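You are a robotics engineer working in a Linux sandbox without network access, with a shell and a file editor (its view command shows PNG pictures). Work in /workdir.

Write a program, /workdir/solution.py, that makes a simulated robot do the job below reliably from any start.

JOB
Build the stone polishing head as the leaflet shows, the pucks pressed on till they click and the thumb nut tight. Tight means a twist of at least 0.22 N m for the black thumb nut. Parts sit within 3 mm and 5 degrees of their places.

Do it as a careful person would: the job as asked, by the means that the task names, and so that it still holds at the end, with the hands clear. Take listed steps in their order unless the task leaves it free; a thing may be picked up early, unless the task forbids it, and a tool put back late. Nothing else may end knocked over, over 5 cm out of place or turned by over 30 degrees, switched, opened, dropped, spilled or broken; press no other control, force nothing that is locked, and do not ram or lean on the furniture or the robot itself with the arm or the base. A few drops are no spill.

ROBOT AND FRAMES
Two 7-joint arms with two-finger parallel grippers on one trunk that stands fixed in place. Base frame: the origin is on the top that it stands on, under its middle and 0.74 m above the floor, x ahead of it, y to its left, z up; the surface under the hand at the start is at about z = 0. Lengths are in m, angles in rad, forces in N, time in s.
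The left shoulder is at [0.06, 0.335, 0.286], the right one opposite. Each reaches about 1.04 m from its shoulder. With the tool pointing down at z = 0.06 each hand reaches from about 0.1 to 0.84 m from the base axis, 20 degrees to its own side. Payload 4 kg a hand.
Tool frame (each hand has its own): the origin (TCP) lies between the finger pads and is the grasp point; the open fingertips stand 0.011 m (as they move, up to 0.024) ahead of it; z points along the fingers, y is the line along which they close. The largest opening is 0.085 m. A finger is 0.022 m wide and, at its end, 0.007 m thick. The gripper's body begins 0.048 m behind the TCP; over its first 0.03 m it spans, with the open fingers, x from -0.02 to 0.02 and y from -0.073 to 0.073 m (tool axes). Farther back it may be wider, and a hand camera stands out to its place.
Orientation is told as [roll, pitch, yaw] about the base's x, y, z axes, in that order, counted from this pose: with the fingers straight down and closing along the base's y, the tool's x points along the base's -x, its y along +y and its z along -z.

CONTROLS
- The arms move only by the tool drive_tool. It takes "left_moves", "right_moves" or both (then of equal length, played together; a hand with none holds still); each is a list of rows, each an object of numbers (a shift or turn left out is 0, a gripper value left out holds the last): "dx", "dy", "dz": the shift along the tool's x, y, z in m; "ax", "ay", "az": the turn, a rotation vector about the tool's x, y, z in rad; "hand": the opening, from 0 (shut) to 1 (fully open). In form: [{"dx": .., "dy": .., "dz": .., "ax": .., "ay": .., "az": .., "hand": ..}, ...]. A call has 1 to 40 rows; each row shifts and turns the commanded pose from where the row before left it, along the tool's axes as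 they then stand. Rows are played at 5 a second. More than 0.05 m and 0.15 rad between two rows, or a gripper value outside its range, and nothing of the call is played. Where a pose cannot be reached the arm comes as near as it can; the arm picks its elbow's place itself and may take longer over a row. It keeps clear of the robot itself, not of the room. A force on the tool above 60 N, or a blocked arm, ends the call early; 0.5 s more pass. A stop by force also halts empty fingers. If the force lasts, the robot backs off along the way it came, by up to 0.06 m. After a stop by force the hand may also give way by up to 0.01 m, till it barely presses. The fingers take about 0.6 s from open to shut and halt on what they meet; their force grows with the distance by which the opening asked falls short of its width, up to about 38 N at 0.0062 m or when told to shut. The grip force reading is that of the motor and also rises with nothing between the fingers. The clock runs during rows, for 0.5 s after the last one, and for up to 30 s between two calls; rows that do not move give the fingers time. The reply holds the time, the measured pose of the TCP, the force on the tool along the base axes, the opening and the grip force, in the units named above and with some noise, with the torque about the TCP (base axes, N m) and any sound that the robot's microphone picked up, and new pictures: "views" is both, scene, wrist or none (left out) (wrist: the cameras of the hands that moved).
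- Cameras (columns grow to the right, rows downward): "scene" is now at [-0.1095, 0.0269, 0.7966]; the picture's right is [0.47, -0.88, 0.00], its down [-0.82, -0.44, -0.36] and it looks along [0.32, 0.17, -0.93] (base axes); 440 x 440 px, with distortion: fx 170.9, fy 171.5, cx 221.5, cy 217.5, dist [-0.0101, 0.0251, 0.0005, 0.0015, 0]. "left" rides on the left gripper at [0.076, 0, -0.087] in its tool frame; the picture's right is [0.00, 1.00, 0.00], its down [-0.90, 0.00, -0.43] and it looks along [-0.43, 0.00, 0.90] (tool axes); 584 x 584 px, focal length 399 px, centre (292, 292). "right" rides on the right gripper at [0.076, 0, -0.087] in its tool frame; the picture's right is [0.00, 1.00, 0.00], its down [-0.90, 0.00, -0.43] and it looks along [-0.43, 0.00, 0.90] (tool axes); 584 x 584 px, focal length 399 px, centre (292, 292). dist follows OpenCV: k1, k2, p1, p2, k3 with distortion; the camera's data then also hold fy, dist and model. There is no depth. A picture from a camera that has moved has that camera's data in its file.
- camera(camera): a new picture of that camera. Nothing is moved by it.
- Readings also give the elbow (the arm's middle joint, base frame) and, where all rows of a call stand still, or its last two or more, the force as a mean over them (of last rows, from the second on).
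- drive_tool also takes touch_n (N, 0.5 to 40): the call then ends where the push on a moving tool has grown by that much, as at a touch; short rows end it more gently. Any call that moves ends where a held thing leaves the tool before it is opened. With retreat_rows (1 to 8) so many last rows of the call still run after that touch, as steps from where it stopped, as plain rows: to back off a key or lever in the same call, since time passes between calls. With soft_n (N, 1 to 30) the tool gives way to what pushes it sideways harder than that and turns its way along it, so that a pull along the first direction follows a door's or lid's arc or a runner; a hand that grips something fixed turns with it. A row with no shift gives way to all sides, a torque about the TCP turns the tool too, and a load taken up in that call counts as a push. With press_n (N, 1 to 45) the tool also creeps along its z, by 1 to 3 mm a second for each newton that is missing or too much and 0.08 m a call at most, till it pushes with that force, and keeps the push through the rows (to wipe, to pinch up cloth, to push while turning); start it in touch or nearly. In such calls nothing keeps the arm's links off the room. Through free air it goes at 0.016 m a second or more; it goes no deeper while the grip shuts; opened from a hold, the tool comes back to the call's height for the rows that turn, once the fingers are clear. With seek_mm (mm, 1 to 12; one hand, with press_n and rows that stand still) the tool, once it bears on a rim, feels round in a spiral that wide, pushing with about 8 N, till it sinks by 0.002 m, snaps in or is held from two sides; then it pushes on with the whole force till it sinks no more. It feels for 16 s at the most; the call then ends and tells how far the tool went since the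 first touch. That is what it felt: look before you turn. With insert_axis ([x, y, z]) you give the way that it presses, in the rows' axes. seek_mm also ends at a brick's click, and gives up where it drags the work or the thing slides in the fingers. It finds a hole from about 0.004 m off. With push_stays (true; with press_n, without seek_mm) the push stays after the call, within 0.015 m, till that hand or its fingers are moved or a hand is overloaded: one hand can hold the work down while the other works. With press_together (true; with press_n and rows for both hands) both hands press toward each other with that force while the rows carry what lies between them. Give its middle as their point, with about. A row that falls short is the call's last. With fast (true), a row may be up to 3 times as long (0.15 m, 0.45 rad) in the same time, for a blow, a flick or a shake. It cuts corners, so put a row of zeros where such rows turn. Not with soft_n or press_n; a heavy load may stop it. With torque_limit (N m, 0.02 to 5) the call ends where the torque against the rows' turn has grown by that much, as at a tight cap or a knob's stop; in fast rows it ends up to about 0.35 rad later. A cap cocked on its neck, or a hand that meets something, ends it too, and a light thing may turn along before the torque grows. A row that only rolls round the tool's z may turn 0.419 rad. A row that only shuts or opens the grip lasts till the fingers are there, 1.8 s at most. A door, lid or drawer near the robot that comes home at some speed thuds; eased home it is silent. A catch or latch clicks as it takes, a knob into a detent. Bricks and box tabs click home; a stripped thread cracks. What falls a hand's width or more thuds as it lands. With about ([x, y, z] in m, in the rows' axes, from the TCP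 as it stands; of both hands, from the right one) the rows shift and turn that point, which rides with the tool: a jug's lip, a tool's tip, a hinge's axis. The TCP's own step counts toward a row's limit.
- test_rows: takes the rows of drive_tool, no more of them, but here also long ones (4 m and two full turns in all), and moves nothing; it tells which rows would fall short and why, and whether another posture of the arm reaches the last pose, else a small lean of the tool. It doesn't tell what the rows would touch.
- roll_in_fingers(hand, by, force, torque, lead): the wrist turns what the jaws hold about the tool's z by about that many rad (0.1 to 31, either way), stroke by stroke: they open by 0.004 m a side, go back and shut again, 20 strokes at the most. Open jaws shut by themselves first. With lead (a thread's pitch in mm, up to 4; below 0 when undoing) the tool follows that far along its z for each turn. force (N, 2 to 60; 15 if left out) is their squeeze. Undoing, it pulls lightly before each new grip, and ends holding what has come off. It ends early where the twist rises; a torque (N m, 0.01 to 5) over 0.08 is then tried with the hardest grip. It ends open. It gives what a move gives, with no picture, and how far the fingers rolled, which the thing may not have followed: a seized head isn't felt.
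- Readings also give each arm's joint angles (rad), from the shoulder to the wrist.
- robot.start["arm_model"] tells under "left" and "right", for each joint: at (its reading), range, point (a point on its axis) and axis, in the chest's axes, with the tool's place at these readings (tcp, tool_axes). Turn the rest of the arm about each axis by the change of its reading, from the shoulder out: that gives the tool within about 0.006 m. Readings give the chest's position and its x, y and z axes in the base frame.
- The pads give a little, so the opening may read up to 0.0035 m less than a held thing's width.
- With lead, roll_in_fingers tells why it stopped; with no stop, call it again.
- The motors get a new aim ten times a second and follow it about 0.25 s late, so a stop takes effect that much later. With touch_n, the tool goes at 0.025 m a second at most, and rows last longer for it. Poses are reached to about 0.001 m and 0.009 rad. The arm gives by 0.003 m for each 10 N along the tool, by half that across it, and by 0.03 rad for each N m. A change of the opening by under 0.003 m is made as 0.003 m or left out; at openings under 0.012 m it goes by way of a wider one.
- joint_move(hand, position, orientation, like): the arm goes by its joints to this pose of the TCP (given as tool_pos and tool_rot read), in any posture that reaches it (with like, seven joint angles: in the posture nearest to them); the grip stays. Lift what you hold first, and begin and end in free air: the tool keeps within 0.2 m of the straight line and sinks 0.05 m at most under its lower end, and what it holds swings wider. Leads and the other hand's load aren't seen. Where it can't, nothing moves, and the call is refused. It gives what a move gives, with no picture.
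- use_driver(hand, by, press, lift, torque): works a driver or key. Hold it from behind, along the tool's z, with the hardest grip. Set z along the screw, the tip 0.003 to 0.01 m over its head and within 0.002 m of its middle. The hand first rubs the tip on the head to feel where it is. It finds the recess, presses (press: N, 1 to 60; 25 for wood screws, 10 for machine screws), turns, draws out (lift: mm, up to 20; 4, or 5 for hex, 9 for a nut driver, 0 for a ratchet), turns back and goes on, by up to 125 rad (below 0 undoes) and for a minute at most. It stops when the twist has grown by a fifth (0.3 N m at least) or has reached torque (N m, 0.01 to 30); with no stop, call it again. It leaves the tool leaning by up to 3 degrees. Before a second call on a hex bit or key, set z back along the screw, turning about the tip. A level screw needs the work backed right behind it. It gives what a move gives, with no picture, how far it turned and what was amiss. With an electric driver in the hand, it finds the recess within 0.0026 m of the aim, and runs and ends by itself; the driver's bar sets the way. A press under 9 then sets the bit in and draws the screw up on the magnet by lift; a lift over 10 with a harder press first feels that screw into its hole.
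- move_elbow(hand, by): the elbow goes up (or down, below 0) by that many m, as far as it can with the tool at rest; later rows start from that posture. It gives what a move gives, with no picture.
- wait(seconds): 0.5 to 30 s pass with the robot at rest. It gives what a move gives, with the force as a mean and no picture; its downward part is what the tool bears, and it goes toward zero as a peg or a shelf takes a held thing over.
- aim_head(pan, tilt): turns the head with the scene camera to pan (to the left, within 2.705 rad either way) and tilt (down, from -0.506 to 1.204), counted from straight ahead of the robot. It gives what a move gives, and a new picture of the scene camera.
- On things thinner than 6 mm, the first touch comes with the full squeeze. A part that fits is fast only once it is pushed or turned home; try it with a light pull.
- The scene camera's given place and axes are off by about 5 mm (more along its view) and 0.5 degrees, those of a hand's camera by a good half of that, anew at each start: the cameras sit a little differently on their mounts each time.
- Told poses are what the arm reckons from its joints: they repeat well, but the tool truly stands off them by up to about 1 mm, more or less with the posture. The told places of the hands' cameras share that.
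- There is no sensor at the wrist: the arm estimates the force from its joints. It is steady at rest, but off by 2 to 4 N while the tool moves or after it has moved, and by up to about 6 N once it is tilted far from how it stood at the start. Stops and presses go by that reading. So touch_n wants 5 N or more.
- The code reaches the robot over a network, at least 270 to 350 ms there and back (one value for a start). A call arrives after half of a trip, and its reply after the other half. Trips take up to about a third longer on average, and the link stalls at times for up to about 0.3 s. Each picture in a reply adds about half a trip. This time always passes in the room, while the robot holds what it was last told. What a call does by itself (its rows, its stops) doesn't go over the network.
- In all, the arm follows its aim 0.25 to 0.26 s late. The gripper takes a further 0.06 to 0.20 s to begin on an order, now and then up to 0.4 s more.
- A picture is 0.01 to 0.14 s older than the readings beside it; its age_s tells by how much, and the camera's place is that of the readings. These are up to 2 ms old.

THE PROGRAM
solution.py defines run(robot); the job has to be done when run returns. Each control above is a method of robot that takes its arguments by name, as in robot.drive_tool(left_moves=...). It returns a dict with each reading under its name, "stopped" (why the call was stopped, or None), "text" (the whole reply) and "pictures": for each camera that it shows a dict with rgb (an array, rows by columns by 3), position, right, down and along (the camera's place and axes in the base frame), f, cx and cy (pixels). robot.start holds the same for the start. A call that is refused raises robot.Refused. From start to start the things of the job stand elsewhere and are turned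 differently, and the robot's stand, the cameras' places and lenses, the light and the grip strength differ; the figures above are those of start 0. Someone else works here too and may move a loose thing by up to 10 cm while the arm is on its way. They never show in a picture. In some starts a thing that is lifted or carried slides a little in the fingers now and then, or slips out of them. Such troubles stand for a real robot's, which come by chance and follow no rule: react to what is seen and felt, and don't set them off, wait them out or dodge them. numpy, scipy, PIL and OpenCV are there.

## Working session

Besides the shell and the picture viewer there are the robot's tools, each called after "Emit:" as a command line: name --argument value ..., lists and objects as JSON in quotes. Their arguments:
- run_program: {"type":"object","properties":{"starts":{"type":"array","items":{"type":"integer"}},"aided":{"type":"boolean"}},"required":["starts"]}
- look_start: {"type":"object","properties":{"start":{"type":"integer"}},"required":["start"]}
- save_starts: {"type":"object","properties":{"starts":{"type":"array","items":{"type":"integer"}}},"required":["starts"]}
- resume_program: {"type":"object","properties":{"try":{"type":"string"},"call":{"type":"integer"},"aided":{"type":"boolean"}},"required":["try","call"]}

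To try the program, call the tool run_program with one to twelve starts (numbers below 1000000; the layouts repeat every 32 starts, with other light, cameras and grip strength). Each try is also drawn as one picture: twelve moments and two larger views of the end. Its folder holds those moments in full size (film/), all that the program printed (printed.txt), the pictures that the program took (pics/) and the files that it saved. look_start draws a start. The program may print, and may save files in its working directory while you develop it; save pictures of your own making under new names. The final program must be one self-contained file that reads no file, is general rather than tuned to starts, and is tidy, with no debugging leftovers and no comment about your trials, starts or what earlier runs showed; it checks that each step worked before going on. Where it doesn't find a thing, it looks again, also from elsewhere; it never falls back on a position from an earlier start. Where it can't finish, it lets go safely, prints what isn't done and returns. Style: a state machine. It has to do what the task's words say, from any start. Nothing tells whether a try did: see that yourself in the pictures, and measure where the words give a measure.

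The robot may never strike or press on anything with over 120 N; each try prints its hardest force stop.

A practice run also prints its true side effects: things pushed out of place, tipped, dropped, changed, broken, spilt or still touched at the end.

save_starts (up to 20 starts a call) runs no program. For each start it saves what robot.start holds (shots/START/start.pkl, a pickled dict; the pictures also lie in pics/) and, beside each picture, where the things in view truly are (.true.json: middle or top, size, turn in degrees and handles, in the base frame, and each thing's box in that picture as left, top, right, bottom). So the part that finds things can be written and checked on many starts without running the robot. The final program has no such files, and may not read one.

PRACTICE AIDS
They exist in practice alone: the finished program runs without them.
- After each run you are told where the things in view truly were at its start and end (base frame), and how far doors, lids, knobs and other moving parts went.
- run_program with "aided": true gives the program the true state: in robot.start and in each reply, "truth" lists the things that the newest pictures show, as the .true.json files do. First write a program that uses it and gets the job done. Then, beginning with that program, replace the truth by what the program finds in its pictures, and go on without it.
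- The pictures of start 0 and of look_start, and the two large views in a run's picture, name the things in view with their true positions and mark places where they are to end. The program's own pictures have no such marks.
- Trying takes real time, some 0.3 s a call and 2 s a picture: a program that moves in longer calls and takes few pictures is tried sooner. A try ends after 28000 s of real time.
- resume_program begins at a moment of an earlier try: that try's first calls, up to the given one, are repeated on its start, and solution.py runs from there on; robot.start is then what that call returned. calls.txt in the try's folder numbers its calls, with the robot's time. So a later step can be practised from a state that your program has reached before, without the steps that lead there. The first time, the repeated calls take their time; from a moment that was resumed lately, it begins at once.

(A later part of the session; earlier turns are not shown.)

```bash
cd /workdir; sed -n 1,280p src/f_job.py
```

```text
# ------------------------------------------------------------- state machine

MOST_SETBACKS = 16  # while one part is on its way; searches and set-downs count too
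MOST_BLOCKS = 4  # in the whole job
TIGHT = 0.33  # N m: the twist that the nut has to bear, with a margin for the reading


class Job:
    """Each state is a method that does one stage of the work and returns the next state."""

    def __init__(self, robot):
        self.body = Body(robot)
        self.table = Table(self.body.arms)
        self.planner = Planner(self.table)
        self.arm = None  # the arm at work; the other one is parked
        self.plan = None
        self.held = None  # the place of the held part in the tool frame
        self.held_share = 0.0  # how well its edges fitted at the grasp; 0 if it was not measured
        self.seat = 0.0  # the height at which it should come to bear
        self.left_at = None  # the tool's place, and the part's in it, when the fingers last opened
        self.lost_at = None  # the point near which a part has gone missing
        self.studied = []  # the points round which it has been looked for
        self.tamps = 0
        self.viewpoints = []
        self.setbacks = 0

    # Helpers.

    @property
    def todo(self):
        return [step for step in STEPS if step not in self.table.mounted]

    @property
    def kind(self):
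        return self.plan.thing.kind

    @property
    def part(self):
        return self.arm.place @ self.held

    def out_of_patience(self):
        self.setbacks += 1
        return self.setbacks > MOST_SETBACKS or self.body.blocks > MOST_BLOCKS

    def use(self, arm):
        if arm is not self.arm:
            self.park()
            self.arm = arm
            arm.jump(self.planner.ready_pose(arm))

    def park(self):
        if self.arm is not None:
            self.go(self.planner.ready_pose(self.arm))
            self.arm.jump(self.planner.rest_pose(self.arm))
            self.arm = None

    def go(self, pose):
        """Takes the empty hand to a pose, by way of the ready pose if there is no other way."""
        arm, ready = self.arm, self.planner.ready_pose(self.arm)
        legs = self.planner.errand(arm, arm.pose, pose, arm.opening)
        if legs is None:
            arm.follow(self.planner.errand(arm, arm.pose, ready, arm.opening))
            legs = self.planner.errand(arm, ready, pose, arm.opening)
        arm.follow(legs)

    def look(self):
        """Takes a picture and brings the map of the table up to date with it."""
        view = self.arm.look()
        self.table.map_colours(view)
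        self.table.note(view)
        return view

    def follow_clue(self, kind, views):
        """Looks in these views for the colour of a lost part at a new spot to which it may have rolled."""
        for view in views if self.table.disc is not None else ():
            point = self.table.stray_colour(view, kind)
            if point is not None:
                distances = length(np.array(self.studied) - point[:2])
                if distances[0] < 0.4 and distances.min() > 0.06:
                    self.lost_at = point

    def has_grip(self):
        """Whether the fingers press on something of the part's width, now or once they have settled."""
        def presses():
            return self.arm.reading('finger_force') > 1 and abs(self.arm.opening - self.kind.width) < 0.0035

        if not presses():
            self.arm.pause()
        return presses()

    def check_grip(self):
        if not self.has_grip():
            raise Setback(f'the {self.kind.name} is not between the fingers')

    def take_hold(self):
        if self.kind.squeeze:
            self.arm.grip(self.kind.squeeze + 0.005)
        self.arm.grip(self.kind.squeeze)
        self.check_grip()

    def pick_up(self):
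        """From over a part, goes down to it and takes hold of it."""
        arm, pick = self.arm, self.plan.pick
        arm.move(pose_place(raised(pick, HOVER - 0.01)))
        if arm.lower(arm.place[2, 3] - pick[2] - 0.003):
            raise Setback(f'the fingers met something on the way to the {self.kind.name}')
        arm.move(pose_place(pick))
        self.take_hold()
        self.held = inverse(arm.place) @ pose_place(pick) @ inverse(pose_place(self.plan.hold))
        self.held_share = 0.0

    def let_go(self):
        self.left_at, self.held = (self.arm.place, self.held), None
        self.arm.grip(self.kind.width + RELEASE_PLAY)
        self.arm.rise(HOVER)

    def find_in_hand(self, view, span, sigma):
        """Measures how the part lies in the fingers; x is the hand's heading and z is up.  Gives the fit."""
        tool = self.arm.place
        frame = level(*tool[:3, 3], self.arm.pose[3])
        local = inverse(frame) @ self.part
        squash = np.diag([1, self.arm.opening / RING.width if self.kind is RING else 1, 1, 1])
        found = fit(view, Shape().add(self.kind.shape, squash @ local), frame, span, sigma)
        return Fit(inverse(tool) @ found.place @ local, found.share)

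    def track_in_hand(self, view):
        """Follows a part that slides in the fingers, which it mostly does under its own weight."""
        self.check_grip()
        found = self.find_in_hand(view, (0, 0, 0.007, 0, 0, 0), (0.0001, 0.0003, 0.005, 0.002, 0.006, 0.002))
        if found.share < 0.7 * self.held_share and self.kind is not BRUSH:  # Too little of a brush is in view.
            loose = self.find_in_hand(view, (0.008, 0, 0.008, 0, 0.2, 0), (0.005, 0.001, 0.005, 0.01, 0.2, 0.01))
            found = loose if loose.share > found.share + 0.2 else found
        if found.share > 0.7 * self.held_share:
            self.held = found.place

    def find_disc(self, view, part):
        """Gives the disc's place as this view has it, round the part at the given place."""
        clear = view.without(part, self.kind.shape.corners(), 4)
        for span in ((0.003, 0.003, 0.0015, 0, 0, 0), (0.008, 0.008, 0, 0, 0, 0.08)):
            found = fit(view, self.table.head, self.table.disc, span, (0.003, 0.003, 0.001, 0.002, 0.002, 0.02), clear)
            if found.share > 0.38:
                self.table.disc = level(*found.place[:2, 3], 0, yaw_of(found.place))
                return found.place
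        self.table.lose(Thing(DISC, self.table.disc, 0))
        self.arm.calibrated = False
        raise Setback('the drive disc is not where it was')

    def review(self, view):
        """Takes up again a finished step whose part this view shows to have left its place."""
        view.clear = view.without(self.part, self.kind.shape.corners(), 4)
        for step in self.table.mounted:
            if self.table.is_empty(view, step):
                self.table.mount({other: place for other, place in self.table.mounted.items() if other is not step})
                self.lost_at = (self.table.disc @ step.site)[:3, 3]
                self.table.suspect(self.lost_at)
                raise Setback(f'a {step.kind.name} has left its place')

    def inspect(self):
        """The part's place on the disc if a new picture shows it sitting right, else None."""
        view, kind = self.arm.look(), self.kind
        disc = self.find_disc(view, self.table.disc @ self.plan.step.site)
        site = disc @ self.plan.step.site
        if kind is NUT:
            site = best_turn(view, NUT.shape, site, NUT.period)
        found = fit(view, kind.shape, site @ level(z=0.003), (0.0007, 0.0007, 0.005, 0, 0, 0),
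                    (0.0006, 0.0006, 0.005, 0.01, 0.01, 0.01 * bool(kind.period)))
        rise = (apply(inverse(site) @ found.place, kind.shape.points) - kind.shape.points)[:, 2].max()
        return inverse(disc) @ site if found.share > 0.45 and rise < (0.002 if kind is BRUSH else 0.0027) else None

    def bring(self, goal, height):
        """Shifts and turns the hand till the part is level and that high over a place."""
        yaw = yaw_of(goal if self.kind is BRUSH else self.part)
        self.arm.move(level(*goal[:2, 3], height, yaw) @ inverse(self.held), pace=0.012, touch_n=10)

    def stroke(self, centre, angle):
        """Turns the nut by up to that angle under a light push, and opens the fingers.

        Gives the angle by which the hand has turned and the twist that the nut bore at the end.
        """
        arm, heading = self.arm, self.arm.pose[3]
        arm.move(level(z=-0.0025) @ arm.place)
        end = level(*centre, angle / TURN * THREAD_PITCH, angle) @ level(*-centre) @ arm.place
        if arm.swing(centre, angle, end, torque_limit=0.4)['stopped']:
            arm.swing(centre, -0.08)
        else:
            arm.move(level(z=0.0025) @ arm.place)
        twist = arm.reading('torque')[2]
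        arm.grip(NUT.width + RELEASE_PLAY)
        return (arm.pose[3] - heading - 0.3) % -TURN + 0.3, twist - arm.reading('torque')[2]

    # States.

    def survey(self):
        """Looks all round with both hands and with the head, and maps the table and what lies on it."""
        arms = sorted(self.body.arms, key=lambda arm: arm.side * arm.place[1, 3])
        for arm in arms:
            arm.rise(max(0.36 - arm.place[2, 3], 0))
        for arm in arms:
            arm.jump(self.planner.ready_pose(arm, -2.35))
        views = []
        for arm in arms:
            pictures = [arm.picture()]
            for twist in (-0.78, 0.78, 2.35):
                arm.move(pose_place(self.planner.ready_pose(arm, twist)))
                pictures.append(arm.picture())
            arm.tone = wood_tone([picture for picture, _ in pictures])
            views += [arm.view(*picture) for picture in pictures]
        for view in views + self.body.look_round():
            self.table.map_colours(view)
        self.table.map_furniture()
        self.table.note(*views)
        for arm in arms:
            arm.jump(self.planner.rest_pose(arm))
        self.table.surveyed = True
        return self.choose

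    def choose(self):
        """Plans how to get the next part of the leaflet to its place."""
        if not self.todo:
            return self.finish
        if self.lost_at is not None:
            return self.retrieve
        if self.table.disc is None:
            return self.search
        kind = self.todo[0].kind
        steps = [step for step in self.todo if step.kind is kind]
        self.plan = self.planner.plan(self.table.all_of(kind), steps, self.arm)
        if self.plan is None:
            return self.search
        self.use(self.plan.arm)
        return self.approach if self.arm.calibrated else self.calibrate

    def search(self):
        """Looks from a new side at where a missing thing is most likely to be."""
        kind = DISC if self.table.disc is None else self.todo[0].kind
        arm, pose = self.planner.viewpoint(kind, self.arm, self.viewpoints)
        if self.out_of_patience() or arm is None:
            return self.give_up
        self.viewpoints.append(pose)
        self.table.doubt[self.planner.in_sight(pose, GROUND) > 0] *= 0.5  # Also where the view turns out to be barred.
        self.use(arm)
        self.go(pose)
        view = self.look()
        if self.studied and kind is not DISC:
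            self.follow_clue(kind, [view])
        return self.choose

    def retrieve(self):
        """Looks from several sides for a part that has gone missing; it may lean or lie on something."""
        kind, point, self.lost_at, views = self.todo[0].kind, self.lost_at, None, []
        poses = self.planner.studies(self.arm, Thing(DISC, level(*point[:2], 0.04), 0))
        self.studied.append(point[:2])
        while len(self.table.all_of(kind)) < sum(step.kind is kind for step in self.todo):
            if not poses:
                thing = self.table.astray(views, kind, point)
                self.plan = thing and self.planner.rescue(thing, self.arm)
                if self.plan is not None:
                    return self.salvage
                self.follow_clue(kind, views)
                break
            self.go(poses.pop(0))
            views.append(self.look())
        return self.choose

    def salvage(self):
        """Takes a part from where it leans or lies on something, to set it down level."""
        self.lost_at = self.plan.thing.place[:3, 3]
        self.use(self.plan.arm)
        self.arm.grip(self.kind.width + self.plan.play)
        self.go(raised(self.plan.pick, HOVER))
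        self.pick_up()
        self.lost_at = None
        return self.carry

    def calibrate(self):
        """Finds how the camera sits on this hand from views of one thing, best the disc, from several sides."""
        thing, poses = self.plan.thing, []
        # The nut is too small to tell the camera's distance well, so it is the last choice.
```

```bash
cd /workdir; sed -n 280,541p src/f_job.py
```

```text
        # The nut is too small to tell the camera's distance well, so it is the last choice.
        parts = sorted(self.table.all_of(*PARTS), key=lambda part: (part.kind is NUT, -part.worth))
        for other in [Thing(DISC, self.table.disc, 0), *parts]:
            if len(poses) < 3 and len(studies := self.planner.studies(self.arm, other)) > len(poses):
                thing, poses = other, studies
        shape, turn = self.table.shape_of(thing.kind), 0.1 * bool(thing.kind.period)
        views, places = [], []
        for pose in poses:
            self.go(pose)
            view = self.arm.look()
            found = fit_at_any_depth(view, thing.kind, shape, thing.place)
            if found.share > 0.45:
                views.append(view)
                places.append(found.place)
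        if len(views) >= 2:
            mount, place, share = fit_mount(views, shape, places, thing.place, turn)
            if share > 0.45:
                self.arm.mount, self.arm.calibrated = mount, True
                place = level(*place[:2, 3], 0, yaw_of(place))
                if thing.kind is DISC:
                    self.table.disc = place
                else:
                    self.table.add(thing._replace(place=place))
                return self.choose
        self.table.lose(thing)
        raise Setback(f'the {thing.kind.name} is not where it was')

    def approach(self):
        """Takes the hand over the part, and makes sure of the part's place from there."""
        thing, kind = self.plan.thing, self.kind
        self.arm.grip(kind.width + self.plan.play)
        self.go(raised(self.plan.pick, HOVER))
        view = self.look()
        if kind is BRUSH and any(overlap(thing, other) and abs(wrap(yaw_of(other.place) - yaw_of(thing.place))) > 0.3
                                 for other in self.table.all_of(kind)):
            raise Setback(f'the {kind.name} lies otherwise than it seemed')
        turn = 0.15 * bool(kind.period)
        score, place = match(view, kind.shape, thing.place, 0.012, 0.001, np.unique([-turn, 0, turn]), least=0.2)
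        place = fit(view, kind.shape, place, (0.008, 0.008, 0, 0, 0, 0), (0.005, 0.005, 0, 0, 0, turn)).place
        if kind is NUT:
            place = best_turn(view, kind.shape, place, kind.period)
        found = fit(view, kind.shape, place, (0.002, 0.002, 0.0015, 0, 0, turn), (0.003, 0.003, 0.001, 0, 0, turn))
        found.place[2, 3] = 0
        if score < 0.6 or found.share < LEVEL_SHARE:
            self.table.lose(thing)
            self.table.note(view)
            self.lost_at = thing.place[:3, 3]
            raise Setback(f'the {kind.name} is not where it was')
        pick = place_pose(found.place @ inverse(thing.place) @ pose_place(self.plan.pick))
        thing = sighting(view, kind, score, found)
        self.table.add(thing)
        if self.arm.costs(pick, hand_points(kind.width + self.plan.play), self.table.relief(thing)) == np.inf:
            raise Setback(f'there is no room for this hold on the {kind.name}')
        self.plan = self.plan._replace(thing=thing, pick=pick)
        return self.grasp

    def grasp(self):
        """Takes the part, and measures how it lies in the fingers while it still stands on the table."""
        self.pick_up()
        self.held, self.held_share = self.find_in_hand(self.arm.look(), (0.002, 0.002, 0, 0, 0, 0),
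                                                       (0.001, 0.002, 0, 0, 0, 0.02 * bool(self.kind.period)))
        self.table.remove(self.plan.thing)
        return self.carry

    def carry(self):
        self.arm.rise(0.02)
        self.arm.follow(self.planner.carriage(self.plan, self.arm.pose, self.held))
        self.check_grip()
        return self.set_down if self.plan.step is None else self.align

    def set_down(self):
        """Leaves the part on a bare spot, from where it can be taken to its place."""
        self.arm.lower(self.part[2, 3] + 0.003, pace=0.005)
        self.check_grip()
        if self.held_share and self.part[2, 3] > 0.008:
            self.held_share = 0.0  # If the same happens elsewhere, it is the part that has slid in the fingers.
            self.table.wood[window(self.part[:3, 3], 0.06)] = False
            raise Setback(f'something lies under the {self.kind.name}')
        if self.kind.roll:
            return self.turn_up
        if self.kind in PARTS and self.part[2, 3] < 0.012:
            self.table.add(Thing(self.kind, level(*self.part[:2, 3], 0, yaw_of(self.part)), self.plan.thing.worth))
        else:
            self.lost_at = self.part[:3, 3]
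        self.let_go()
        return self.give_up if self.out_of_patience() else self.choose

    def turn_up(self):
        """Rolls a part that was set down on its side or back upright, with a new hold for each quarter turn."""
        arm, kind, heading = self.arm, self.kind, self.plan.hold[3]
        foot, self.held = level(*self.part[:2, 3], 0, yaw_of(self.part)), None
        self.lost_at = foot[:3, 3]
        while len(kind.roll) > 1:
            arm.grip(kind.width + RELEASE_PLAY)
            tilts = np.linspace(arm.pose[4], ROLL_TILTS[0 if heading == 0 else -1], 13)
            arm.move(*foot @ pose_place(rolling_holds(kind, heading, tilts)))
            self.take_hold()
            hand = inverse(foot @ level(z=kind.roll[0])) @ arm.place
            lifted = foot @ level(z=length(kind.roll[:2]) + 0.008)
            arm.move(*[lifted @ quarter_turns(share) @ hand for share in np.linspace(0, 1, 13)])
            arm.lower(lifted[2, 3] - kind.roll[1] + 0.006, pace=0.003)
            self.check_grip()
            kind = kind._replace(roll=kind.roll[1:])
        self.let_go()
        return self.give_up if self.out_of_patience() else self.choose

    def align(self):
        """Brings the part just over its place, judging both from the same pictures."""
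        step = self.plan.step
        for _ in range(6):
            view = self.arm.look()
            self.track_in_hand(view)
            goal = self.find_disc(view, self.part) @ step.site
            if self.kind not in (NUT, SPLASH):  # By then the washer hides too much.
                self.review(view)
            height = goal[2, 3] - step.site[2, 3] + step.entry + 0.003
            miss, low = length(goal[:2, 3] - self.part[:2, 3]), abs(self.part[2, 3] - height) < 0.002
            if low and miss < 0.0005:
                break
            if miss > 0.002:
                self.bring(goal, max(self.part[2, 3], height))
            self.bring(goal, height)
            if low and miss < 0.001:
                break
        self.seat = goal[2, 3] - step.site[2, 3] + step.stop
        return self.insert

    def insert(self):
        """Lowers the part into its place, feeling for the way in if it is caught."""
        self.body.clicked, self.tamps = False, 0
        self.arm.lower(self.part[2, 3] - self.seat + 0.005, pace=0.002)
        if self.part[2, 3] > self.seat + 0.0015:
            self.arm.seek(12)
        self.check_grip()
        if self.part[2, 3] > self.seat + 0.0024:
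            raise Setback(f'the {self.kind.name} did not go in')
        return {PUCK.name: self.click, NUT.name: self.screw}.get(self.kind.name, self.release)

    def click(self):
        """Presses the puck home in the grip; where that slides, the fingertips have to do it from above."""
        self.arm.press(30)
        self.let_go()
        return self.check if self.body.clicked else self.tamp

    def tamp(self):
        """Pushes the part home from above with the fingertips."""
        self.tamps += 1
        self.arm.grip(0.022)
        self.arm.lower(HOVER)
        self.arm.press(26 + 10 * self.tamps if self.kind is PUCK else 10)
        self.arm.move(level(z=HOVER) @ self.left_at[0], pace=0.015)
        return self.check

    def screw(self):
        """Turns the nut down stroke by stroke, till it has twice borne the twist that makes it tight."""
        arm, start, centre = self.arm, self.arm.place, self.part[:2, 3]
        travel = max(self.part[2, 3] - self.plan.step.site[2, 3] - 0.001, 0)
        low, high = self.planner.sweep(arm, self.plan) + wrap(self.plan.put[3] - arm.pose[3])
        angle, turned, firm = 0.0, 0.0, 0
        for _ in range(80):
            stroke, twist = self.stroke(centre, low - angle)
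            angle, turned = angle + stroke, turned - stroke
            firm = firm + 1 if twist > TIGHT else 0
            if firm == 2:
                return self.release
            back = (high - angle + 0.02) // NUT.period * NUT.period if angle < low + 0.6 else 0.0
            angle += back
            sunk = min(turned / TURN * THREAD_PITCH, travel)
            arm.swing(centre, back, level(*centre, -sunk, angle) @ level(*-centre) @ start)
            self.take_hold()
            if turned > 11 * TURN:
                break
        raise Setback('the thumb nut does not get tight')

    def release(self):
        self.let_go()
        return self.check

    def check(self):
        """Makes sure that the part sits in its place, and that a puck has clicked."""
        step, kind = self.plan.step, self.kind
        self.arm.grip(kind.width + 0.035)
        place = None if kind is SPLASH else self.inspect()
        if place is None and kind in (SPLASH, BRUSH):  # Their height shows best from the side.
            site = self.table.disc @ step.site
            poses = self.planner.studies(self.arm, Thing(kind, site, 0))
            if poses:
                self.go(max(poses, key=lambda pose: abs(np.sin(pose[3] - yaw_of(site)))))
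            place = self.inspect()
        if place is None or kind is PUCK and not self.body.clicked:
            return self.tamp if kind in (RING, PUCK) and self.tamps < 2 else self.retake
        self.table.mount({**self.table.mounted, step: place})
        self.setbacks, self.viewpoints, self.studied = 0, [], []
        return self.choose

    def retake(self):
        """Takes hold again of a part that does not sit right: the nut to turn it on, others to take them off."""
        if self.out_of_patience():
            return self.give_up
        place, held = self.left_at
        self.go(raised(place_pose(place), HOVER))
        self.arm.grip(self.kind.width + RELEASE_PLAY)
        self.arm.lower(self.arm.place[2, 3] - place[2, 3])
        self.held = held
        self.take_hold()
        if self.kind is NUT:
            return self.screw
        raise Setback(f'the {self.kind.name} does not sit right')

    def recover(self):
        """Gets the hand clear after a setback; a part that it still holds goes back to the table."""
        if self.out_of_patience():
            return self.give_up
        if self.arm is None:
            return self.choose if self.table.surveyed else self.survey
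        self.arm.raise_elbow()
        plan, dropped = self.plan, self.held is not None
        if dropped and self.has_grip():
            return self.put_back
        if dropped:
            self.lost_at, self.held = self.part[:3, 3], None
            self.table.suspect(self.lost_at)
        elif plan is not None:
            self.planner.failed.append((self.arm, plan.pick))
        self.arm.grip(self.arm.opening + 0.006)
        self.arm.rise(max(CARRY + 0.06 - self.arm.place[2, 3], 0))
        return self.choose

    def put_back(self):
        """Picks a bare spot for a part that cannot go on as planned, best the one that it came from."""
        plan = self.plan
        if length(self.arm.place[:2, 3] - plan.pick[:2]) < 0.01:
            self.planner.failed.append((self.arm, plan.pick))
            return self.set_down
        self.planner.failed.append((self.arm, plan.put))
        spot = None if plan.step else self.planner.set_down(plan, self.arm, plan.hold)
        self.plan = plan._replace(put=plan.pick if spot is None else spot, step=None)
        return self.carry

    def give_up(self):
        """Puts down what the hand holds, gets clear and tells what is left."""
        print('Not done:', ', '.join(step.kind.name for step in self.todo) or 'taking the hand clear')
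        with contextlib.suppress(Setback):
            if self.held is not None:
                self.arm.lower(max(self.part[2, 3], 0) + 0.003)
                self.let_go()
            self.park()

    def finish(self):
        self.park()
        print('The polishing head is built.')


def run(robot):
    job = Job(robot)
    state = job.survey
    while state is not None:
        try:
            state = state()
        except (Setback, ValueError) as setback:  # The numerics raise the latter on a useless picture.
            print(f'{state.__name__}: {setback}')
            state = job.recover
```

```bash
cd /workdir; cat src/c_arm.py
```

```text
# ---------------------------------------------------------------------- arms

UPPER_ARM, FOREARM, HAND_LENGTH, LINK_RADIUS = 0.4208, 0.3143, 0.3095, 0.05
ROW_SHIFT, ROW_TURN = 0.045, 0.14
ABOVE_ALL = 0.3  # From this height on the tool clears the leaflets.
FINGERS_DOWN = np.diag([-1.0, 1.0, -1.0])


class Setback(Exception):
    """A step did not work; the state machine recovers from it."""


def tool_axes(poses):
    heading, tilt = np.moveaxis(np.asarray(poses, float)[..., 3:], -1, 0)
    cos, sin = np.cos(heading), np.sin(heading)
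    x = np.stack([cos * np.cos(tilt), sin * np.cos(tilt), -np.sin(tilt)], axis=-1)
    y = np.stack([sin, -cos, np.zeros_like(heading)], axis=-1)
    return np.stack([x, y, np.cross(x, y)], axis=-1)


def pose_place(poses):
    return make_place(poses[..., :3], tool_axes(poses))


def place_pose(places):
    """The nearest poses to these places; the line along which the fingers close is level in a pose."""
    heading, tilt = wrap(bearing(places[..., :3, 1]) + TURN / 4), np.arctan2(-places[..., 2, 0], -places[..., 2, 2])
    return np.concatenate([places[..., :3, 3], np.stack([heading, tilt], axis=-1)], axis=-1)


def raised(poses, height):
    return poses + np.array([0, 0, height, 0, 0])


def difference(start, end):
    """The shift and the rotation vector, in the axes of start, that lead to end."""
    step = inverse(start) @ end
    return np.r_[step[:3, 3], Rotation.from_matrix(step[:3, :3]).as_rotvec()]


def corner_angle(side, other_side, opposite):
    return np.arccos(np.clip((side ** 2 + other_side ** 2 - opposite ** 2) / (2 * side * other_side), -1, 1))


class Body:
    """The link to the robot, with its newest readings."""

    def __init__(self, robot):
        self.robot, self.readings = robot, dict(robot.start)
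        self.clicked = False  # set when a click is heard
        self.blocks = 0  # how often an arm has run into something
        self.arms = [Arm(self, 'left'), Arm(self, 'right')]

    def call(self, control, **arguments):
        try:
            reply = getattr(self.robot, control)(**arguments)
        except self.robot.Refused as refusal:
            raise Setback(f'{control} was refused: {refusal}') from refusal
        self.readings.update(reply)
        self.blocks += 'blocked' in (reply.get('stopped') or '')
        self.clicked |= any('heard' in line and ('snap' in line or 'click' in line)
                            for line in reply['text'].splitlines())
        return reply

    def mask(self, view, readings, owner=None):
        """Takes the arms out of what a view counts as clear, but for the forearm and hand that carry the camera."""
        for arm in self.arms:
            axes = Rotation.from_euler('xyz', readings[f'{arm.name}_tool_rot']).as_matrix() @ FINGERS_DOWN
            tip = np.array(readings[f'{arm.name}_tool_pos'])
            chain = [arm.shoulder * [1, 1, 0.12], arm.shoulder, readings[f'{arm.name}_elbow'],
                     tip - HAND_LENGTH * axes[:, 2], tip]
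            for start, end in list(zip(chain, chain[1:]))[:2 if arm is owner else 4]:
                view.cover(np.linspace(start, end, 14), LINK_RADIUS)
        return view

    def look_round(self):
        """Views of the head's camera to all sides."""
        pictures = [self.call('aim_head', pan=pan, tilt=1.05)['pictures']['scene'] for pan in (-2.2, -1.1, 2.2, 1.1, 0)]
        tone = wood_tone(pictures)
        return [self.mask(View(picture, tone), self.readings) for picture in pictures]


class Arm:
    """One arm with its hand and camera."""

    def __init__(self, body, name):
        self.body, self.name, self.side = body, name, 1 if name == 'left' else -1
        joints = body.readings['arm_model'][name]['point']
        self.shoulder = np.add(body.readings['chest position'], [*joints[0][:2], joints[1][2]])
        self.tone = None
        self.mount = np.zeros(6)
        self.calibrated = False

    def reading(self, name):
        return self.body.readings[f'{self.name}_{name}']

    @property
    def place(self):
        axes = Rotation.from_euler('xyz', self.reading('tool_rot')).as_matrix() @ FINGERS_DOWN
        return make_place(self.reading('tool_pos'), axes)

    @property
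    def pose(self):
        return place_pose(self.place)

    @property
    def opening(self):
        return self.reading('grip_width')

    @property
    def wrist(self):
        return apply(self.place, np.array([0, 0, -HAND_LENGTH]))

    # What poses would be like.

    def posture(self, poses):
        """The joint angles (n x 7) that give these poses with the elbow straight up, and the wrists."""
        axes = tool_axes(poses)
        wrists = poses[:, :3] - HAND_LENGTH * axes[..., 2] - self.shoulder
        span, azimuth = length(wrists), bearing(wrists)
        lean = np.arccos(wrists[:, 2] / span) - corner_angle(UPPER_ARM, span, FOREARM)
        bend = np.pi - corner_angle(UPPER_ARM, FOREARM, span)
        rest = Rotation.from_euler('ZY', np.c_[azimuth, lean + bend]).inv().as_matrix() @ axes
        joints = np.c_[-azimuth, lean, 0 * lean, bend, bearing(rest[:, :2, 2]), np.arccos(rest[:, 2, 2].clip(-1, 1)),
                       np.arctan2(-rest[:, 2, 1], rest[:, 2, 0])]
        joints[:, ::2] *= self.side
        return joints, wrists

    def strain(self, poses):
        """How awkward the poses are for the joints; infinite where they are out of reach."""
        joints, wrists = self.posture(poses)
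        swing, _, _, _, roll, pitch, twist = abs(joints.T)
        span = length(wrists)
        possible = ((span > 0.248) & (span < 0.726) & (length(wrists[:, :2]) > 0.17)
                    & (swing < 2.9) & (roll < 1.4) & (pitch < 1.98) & (twist < 2.7))
        strain = (0.06 * twist ** 2 + 2 * excess(twist, 2.2) + 2 * excess(0.3, pitch) + excess(roll, 0.6)
                  + excess(swing, 2.2) + 20 * excess(span, 0.69) + 20 * excess(0.26, span))
        strain += 10 * excess(0.1, joints[:, 1])  # With the upper arm upright the elbow strays to the side.
        return np.where(possible, strain, np.inf)

    def costs(self, poses, points, relief):
        """Strain plus the risk that the links, or these points of the tool frame, touch something."""
        flat = poses.reshape(-1, 5)
        costs = self.strain(flat) if len(flat) else np.zeros(0)
        reached = flat[np.isfinite(costs)]
        if len(reached):
            joints, wrists = self.posture(reached)
            azimuth, lean = bearing(wrists), joints[:, 1]
            elbows = UPPER_ARM * np.c_[direction(azimuth) * np.sin(lean)[:, None], np.cos(lean)]
            across = np.c_[direction(azimuth + TURN / 4), 0 * lean]
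            links = [self.shoulder + elbows + share * (wrists - elbows) + side * LINK_RADIUS * across
                     for share in np.linspace(0, 1, 8) for side in (-1, 0, 1)]
            links = np.stack(links, axis=1) - [0, 0, LINK_RADIUS]
            swung = self.shoulder + np.stack([elbows + side * 0.13 * across for side in (-1, 1)], axis=1)
            hands = reached[:, None, :3] + points @ tool_axes(reached).transpose(0, 2, 1)
            backed = (lean < 0) & (relief.beyond(self.shoulder + elbows) > -0.11)  # The elbow leans back to a wall.
            costs[np.isfinite(costs)] += np.where(backed, np.inf, 0) + (
                relief.risk(np.hstack([hands, links])) + relief.overhang(np.hstack([hands[:, ::5], links, swung]))
                + sum(arm.crowding(hands if arm is self else np.hstack([hands, links])) for arm in self.body.arms))
        return costs.reshape(poses.shape[:-1])

    def crowding(self, points):
        """For each set of points, the risk of meeting this arm's shoulder."""
        gaps = np.where(points[..., 2] > 0.21, length(points[..., :2] - self.shoulder[:2]), 1).min(axis=-1)
        return np.where(gaps < 0.084, np.inf, 30 * excess(0.105, gaps))

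    def around(self, azimuth, radius, height, twist=0.0, tilt=0.0):
        """The pose whose wrist lies in that direction from the shoulder, that far out and that high."""
        pose = np.r_[self.shoulder[:2] + radius * direction(azimuth), height, azimuth - twist, tilt]
        pose[:3] += HAND_LENGTH * tool_axes(pose)[:, 2]
        return pose

    # Moves.

    def rows(self, places, pace=ROW_SHIFT, spin=ROW_TURN):
        """Rows that lead from where the tool is through these places."""
        rows, start = [], self.place
        for end in places:
            step = difference(start, end)
            count = int(max(length(step[:3]) / pace, length(step[3:]) / spin)) + 1
            stations = [start @ offset(step * k / count) for k in range(count + 1)]
            rows += [dict(zip(('dx', 'dy', 'dz', 'ax', 'ay', 'az'), difference(*pair).tolist()))
                     for pair in zip(stations, stations[1:])]
            start = end
        return rows

    def play(self, rows, **options):
        reply = self.body.call('drive_tool', **{f'{self.name}_moves': rows}, **options)
        if 'out of reach' in reply['text']:
            raise Setback(f'the {self.name} arm fell short')
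        return reply

    def move(self, *places, pace=ROW_SHIFT, **options):
        """Moves through free air and comes to rest."""
        reply = self.play(self.rows(places, pace) + [{}], **options)
        if reply['stopped']:
            raise Setback(reply['stopped'])

    def rise(self, height):
        self.move(level(z=height) @ self.place, pace=0.015)

    def follow(self, legs):
        """Moves along a route, and keeps the elbow from swinging out."""
        if legs is None:
            raise Setback(f'no clear way for the {self.name} hand')
        for leg in legs:
            if min(self.pose[2], leg[:, 2].min()) > ABOVE_ALL:
                for hop in np.array_split(leg, len(leg) // 6 + 1):
                    self.jump(hop[-1])
            else:
                self.move(*[pose_place(pose) for pose in leg])
                self.raise_elbow()

    def raise_elbow(self):
        """Brings an elbow that has swung out to the side back up, with the hand staying where it is."""
        across = direction(bearing(self.wrist - self.shoulder) + TURN / 4)
        if abs((self.reading('elbow') - self.shoulder)[:2] @ across) > 0.05:
            self.body.call('move_elbow', hand=self.name, by=0.2)
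            if self.pose[2] > ABOVE_ALL:
                self.jump(self.pose)

    def jump(self, pose):
        """Goes by the joints to a pose high over the table, with the elbow straight up."""
        orientation = Rotation.from_matrix(tool_axes(pose) @ FINGERS_DOWN).as_euler('xyz')
        self.body.call('joint_move', hand=self.name, position=pose[:3].tolist(), orientation=orientation.tolist(),
                       like=self.posture(pose[None])[0][0].tolist())

    def lower(self, depth, force=8.0, pace=0.004):
        """Goes straight down till the push on the tool has grown by that force.  Tells if it has."""
        rows = self.rows([level(z=-depth) @ self.place], max(pace, depth / 36))
        return bool(self.play(rows + [{}], touch_n=force)['stopped'])

    def seek(self, force):
        """From a touch, feels round for the way in, and pushes straight down till the load bears again."""
        self.play([{}] * 3, press_n=force, seek_mm=3, insert_axis=(-self.place[2, :3]).tolist())

    def press(self, force):
        """From a touch, pushes down till it clicks, gives way or bears that force, and eases off again."""
        floor, most = self.place[2, 3] - 0.004, self.reading('ft_force')[2] + force
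        down, up = (self.rows([level(z=step) @ self.place]) for step in (-0.003, 0.003))
        for count in range(1, 14):
            stopped = self.play(down + [{}] * 2)['stopped']
            if stopped or self.body.clicked or self.reading('ft_force')[2] > most or self.place[2, 3] < floor:
                break
        self.play(up * (1 if stopped else count) + [{}])

    def swing(self, centre, angle, end=None, **options):
        """Turns the tool about the vertical through a point, while it drifts to the place `end`."""
        def arc(start, share):
            return level(*centre, 0, angle * share) @ level(*-centre) @ start

        drift = np.zeros(6) if end is None else difference(self.place, arc(end, -1))
        shares = np.linspace(0, 1, int(abs(angle) / 0.13) + 2)[1:]
        places = [arc(self.place @ offset(drift * share), share) for share in shares]
        return self.play(self.rows(places) + [{}], **options)

    def grip(self, opening):
        self.play([{'hand': min(opening / FULL_OPENING, 1.0)}])

    def pause(self):
        self.play([{}] * 3)

    # Pictures.

    def picture(self):
        """A picture of the hand's camera, taken at rest, with the readings that belong to it."""
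        return self.play([{}], views='wrist')['pictures'][self.name], dict(self.body.readings)

    def view(self, picture, readings):
        """The view of a picture, without the pixels that the robot itself may cover."""
        view = View(picture, self.tone, self.mount)
        tool = view.told @ inverse(CAMERA)
        fingers = finger_pieces(readings[f'{self.name}_grip_width'])
        view.clear = view.without(tool, fingers, 4 if self.calibrated else 16)
        return self.body.mask(view, readings, self)

    def look(self):
        return self.view(*self.picture())
```

```bash
cd /workdir; for f in harness flipper ca t_ca1 t_roll1 t_roll2 lastpics; do echo "#### $f"; cat dev/$f.py; done; ls runs | tail -8
```

```text
#### harness
import pickle as _pickle, time as _time, traceback as _tb
_plain_run=run
_EV=[]
class _Spy:
    def __init__(s,robot):
        s._r=robot; s.start=robot.start; s.Refused=robot.Refused; s._log=[]; s._keep('start',{},robot.start)
    def _keep(s,name,kw,r):
        c={k:v for k,v in r.items() if k!='pictures'}
        c['pictures']={n:{k:v for k,v in p.items() if k!='rgb'} for n,p in (r.get('pictures') or {}).items()}
        s._log.append((name,kw,c))
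    def __getattr__(s,name):
        f=getattr(s._r,name)
        def g(**kw):
            r=f(**kw); s._keep(name,kw,r); return r
        return g
def _snap(job):
    t=job.table; p=job.plan
    return dict(arm=job.arm and job.arm.name, held=job.held, disc=t.disc, things=[(x.kind.name,x.place,x.worth) for x in t.things],
        leaflets=t.leaflets, outline=t.outline, mounts={a.name:a.mount for a in t.arms}, tones={a.name:a.tone for a in t.arms},
        todo=[[i for i,y in enumerate(STEPS) if y is x][0] for x in job.todo],
        plan=p and dict(cost=p.cost,arm=p.arm.name,kind=p.thing.kind.name,place=p.thing.place,hold=p.hold,pick=p.pick,put=p.put,
                        step=None if p.step is None else [i for i,y in enumerate(STEPS) if y is p.step][0]))
def _trace(name):
    f=getattr(Job,name)
    def g(self):
        _EV.append(('state',len(SPY._log),name,_snap(self)))
        try: return f(self)
        except Setback as e:
            _EV.append(('setback',len(SPY._log),name,str(e))); raise
    g.__name__=name; setattr(Job,name,g)
_src=[n for n in Job.__dict__]
for _n in _src[_src.index('survey'):]:
    if callable(Job.__dict__[_n]) and not _n.startswith('_'): _trace(_n)
_fit=fit
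def fit(view,shape,place,span,sigma,clear=None):
    r=_fit(view,shape,place,span,sigma,clear)
    import sys as _s
    _EV.append(('fit',len(SPY._log),_s._getframe(1).f_code.co_name,(r.share,difference(place,r.place)))); return r
def run(robot):
    global SPY
    SPY=spy=_Spy(robot); t=_time.process_time()
    try: _plain_run(spy)
    except Exception: print(_tb.format_exc()[-1200:])
    finally:
        _pickle.dump(spy._log,open('log.pkl','wb')); _pickle.dump(_EV,open('ev.pkl','wb'))
        print('calls',len(spy._log),'pics',sum(len(c['pictures']) for _,_,c in spy._log),'cpu %.0f'%(_time.process_time()-t))
#### flipper
def _flipped(t): return t._replace(place=t.place@offset([0,0,t.kind.shape.height,np.pi,0,0]))
_K=[PUCK]
Job.todo=property(lambda s:[x for x in STEPS if x.kind is _K[0]])
_astray=Table.astray; _fa=find_astray; _stances=stances; _ONLY=[None]
def stances(thing): return [s for s in _stances(thing) if _ONLY[0] in (None,s.kind.width)]
def find_astray(views,kind,*a):
    r=_fa(views,kind,*a); print('   look',kind.patch[0],'%.2f'%r[0],'tilt %.0f'%np.degrees(np.arccos(r[1][2,2])),apply(r[1],np.array([-0.0135*(kind is BRUSH),0,kind.shape.height/2])).round(3),end=';'); return r
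def _true(kind):
    c=[c for _,_,c in SPY._log if c['pictures']][-1]
    return [(np.round(x['centre'],3).tolist(),x['tilt']) for x in (c['truth']['things'] if isinstance(c.get('truth'),dict) else c.get('truth') or []) if kind.name in x['name'] and x['tilt']>3]
def astray(self,views,kind,centre):
    t=_astray(self,views,kind,centre); print(' true',_true(kind)); return t
Table.astray=astray
def _drive(job,state,*until):
    while state is not None:
        try: state=state()
        except (Setback,ValueError) as e: print(f'  {state.__name__}: {e}'); state=job.recover
        if state is not None and state.__name__=='salvage': print('   plan',job.plan.arm.name,'c%.1f'%job.plan.cost,job.kind.width,len(job.kind.roll),'tilt %.2f'%job.plan.pick[4],'put',job.plan.put[:2].round(3))
        if state is not None and state.__name__ in until: break
    return state
MOST_SETBACKS=6
SCEN=[(PUCK,2,None),(BRUSH,2,0.028),(BRUSH,1,0.048),(PUCK,1,None),(NUT,1,None),(BRUSH,1,0.028),(WASHER,1,None)]
def _plain_run(robot):
    job=Job(robot); _drive(job,job.survey,'choose')
    for kind,n,w in SCEN:
        _K[0]=kind; job.setbacks=0; job.studied=[]; job.viewpoints=[]; job.lost_at=None; print(kind.name,n,w,'@',len(SPY._log))
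        if _drive(job,job.choose,'approach') is None: continue
        thing=job.plan.thing; job.table.remove(thing); job.table.wood[window(thing.place[:3,3],0.07)]=True
        _ONLY[0]=w; job.plan=p=job.planner.rescue(_flipped(thing),job.arm); _ONLY[0]=None
        if p is None: print('NO PLAN'); continue
        job.plan=p._replace(thing=p.thing._replace(kind=p.thing.kind._replace(roll=p.thing.kind.roll[:n+1])))
        _drive(job,job.salvage,'choose'); job.setbacks=0
        r=_drive(job,job.choose,'approach'); print(' ->',r and r.__name__,len(job.table.all_of(kind)),'known; still tilted',_true(kind))
    job.park()
#### ca
from lib import *
import os,time
from multiprocessing import Pool
CASES=pickle.load(open('/workdir/dev/cases.pkl','rb'))
H={'cushion ring':10,'puck':22,'brush block':34,'washer':9,'thumb nut':16,'splash ring':28}
def setup(i):
    run,n,idx,m,name,true,tilt,aim=CASES[i]; L=load(run);E=events(run); f=f'/tmp/case{i}.pkl'
    if not os.path.exists(f):
        b,tb,P,d=rebuild(run,m); pickle.dump((tb.wood,tb.seen,tb.hints),open(f,'wb'))
    d=snap_at(E,m)
    class R: start=L[0][2]
    b=S.Body(R); b.readings=dict(L[min(m,len(L))-1][2]); tb=S.Table(b.arms); tb.wood,tb.seen,tb.hints=pickle.load(open(f,'rb'))
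    tb.outline=d['outline'];tb.leaflets=d['leaflets'];tb.disc=d['disc'];tb.things=[S.Thing(KIND[k],p,w) for k,p,w in d['things']]
    if not run.startswith(('32','33','34','35')): tb.mount({st:st.site for k,st in enumerate(S.STEPS) if k not in d['todo']})
    return tb,[view_at(L,E,j) for j in idx],KIND[name],aim,b
def err(i,place):
    run,n,idx,m,name,true,tilt,aim=CASES[i]; mid=np.array([-0.0135*(name[0]=='b'),0,H[name]/2000])
    return '%5.1fmm %3.0f/%-3d'%(S.length(S.apply(place,mid)-S.apply(true,mid))*1000,np.degrees(np.arccos(np.clip(place[2,2],-1,1))),tilt)
#### t_ca1
from ca import *
def one(i):
    tb,views,kind,aim,b=setup(i); floor=S.ndimage.minimum_filter(tb.heights(),3)+tb.unexplained(); out=[];txt=''
    for look in S.looks(kind):
        share,place=S.find_astray(views,look,aim,tb.known(),lambda p:floor[S.cells(p)]); f=S.fit_in_views(views,kind.shape,place); out.append(place)
        txt+=f'\n{i:2d} {CASES[i][0]:6s}{kind.name[:6]:7s}{look.patch[0]:6s} col {share:5.2f} {err(i,place)} edge {f.share:.2f} {err(i,f.place)}'
    return txt,out
if __name__=='__main__':
    ids=[int(a) for a in sys.argv[1:]] or [i for i in range(len(CASES)) if i not in (32,33,34,39,41,42)]
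    with Pool(2) as p: R=p.map(one,ids,1)
    print(''.join(t for t,_ in R)); pickle.dump(dict(zip(ids,[o for _,o in R])),open('/tmp/found.pkl','wb'))
#### t_roll1
from lib import *
import time
for run,n in (('32:10',36),('32:4',35),('32:17',36)):
    b,tb,P,d=rebuild(run,n)
    for t in list(tb.all_of(S.PUCK,S.BRUSH)):
        tb.remove(t); tb.wood[S.window(t.place[:3,3],0.07)]=True; h=t.kind.shape.height
        for name,ang in (('flip',np.pi),('side',np.pi/2)):
            side=0.014 if t.kind is S.BRUSH else 0.025
            f=t._replace(place=t.place@S.level(z=h/2 if name=='flip' else side)@S.offset([0,0,0,ang,0,0])@S.level(z=-h/2))
            t0=time.time(); p=P.rescue(f,b.arms[0])
            print(run,t.kind.name,name,len(S.stances(f)),'NO PLAN' if p is None else f'{p.arm.name} c{p.cost:.1f} w{p.thing.kind.width} roll{len(p.thing.kind.roll)} play{p.play} tilt {p.pick[4]:.2f} put {p.put.round(2)}','%.0fs'%(time.time()-t0))
        tb.add(t)
#### t_roll2
from lib import *
run=sys.argv[1]; L=load(run);E=events(run); ST=[e for e in E if e[0]=='state']
for j,e in enumerate(ST):
    if e[2]=='turn_up' and (len(sys.argv)<3 or str(e[1]) in sys.argv[2:]):
        h=e[3]['arm']; print('turn_up',e[1],e[3]['plan']['kind'],h,'hold',e[3]['plan']['hold'].round(3),'->',ST[j+1][2])
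        for i in range(e[1]-1,ST[j+1][1]):
            n,kw,r=L[i]; T=tool(r,h); p=S.place_pose(T); w=r[h+'_grip_width']; tip=S.apply(T,np.array([0,0,S.tip_reach(min(w,0.085))]))
            print('  ',i,len(kw.get(h+'_moves',[])),'tip',(tip*1000).round(1),'h %.2f t %.2f'%tuple(p[3:]),'w %.1f'%(w*1000),'ff %.0f'%r[h+'_finger_force'],'F',np.round(r[h+'_ft_force']),'q',np.round(r[h+'_joint angles'],1),(r['stopped'] or '')[:60])
#### lastpics
import glob,sys,os
from PIL import Image,ImageDraw
ims=[]
for d in sorted(glob.glob(f'/workdir/runs/{int(sys.argv[1]):03d}_start*')):
    ps=sorted(p for p in glob.glob(d+'/pics/*.png') if 'scene' not in p)
    im=Image.open(ps[-1]).convert('RGB').resize((390,390)); ImageDraw.Draw(im).text((4,4),d.split('start')[1],fill=(255,255,0)); ims.append(im)
W=4;H=(len(ims)+W-1)//W
M=Image.new('RGB',(390*W,390*H))
for i,im in enumerate(ims): M.paste(im,(390*(i%W),390*(i//W)))
M.save('/workdir/dev/m.png')
031_start233
031_start234
031_start235
032_start10
032_start17
032_start4
033_start10
033_start4
```

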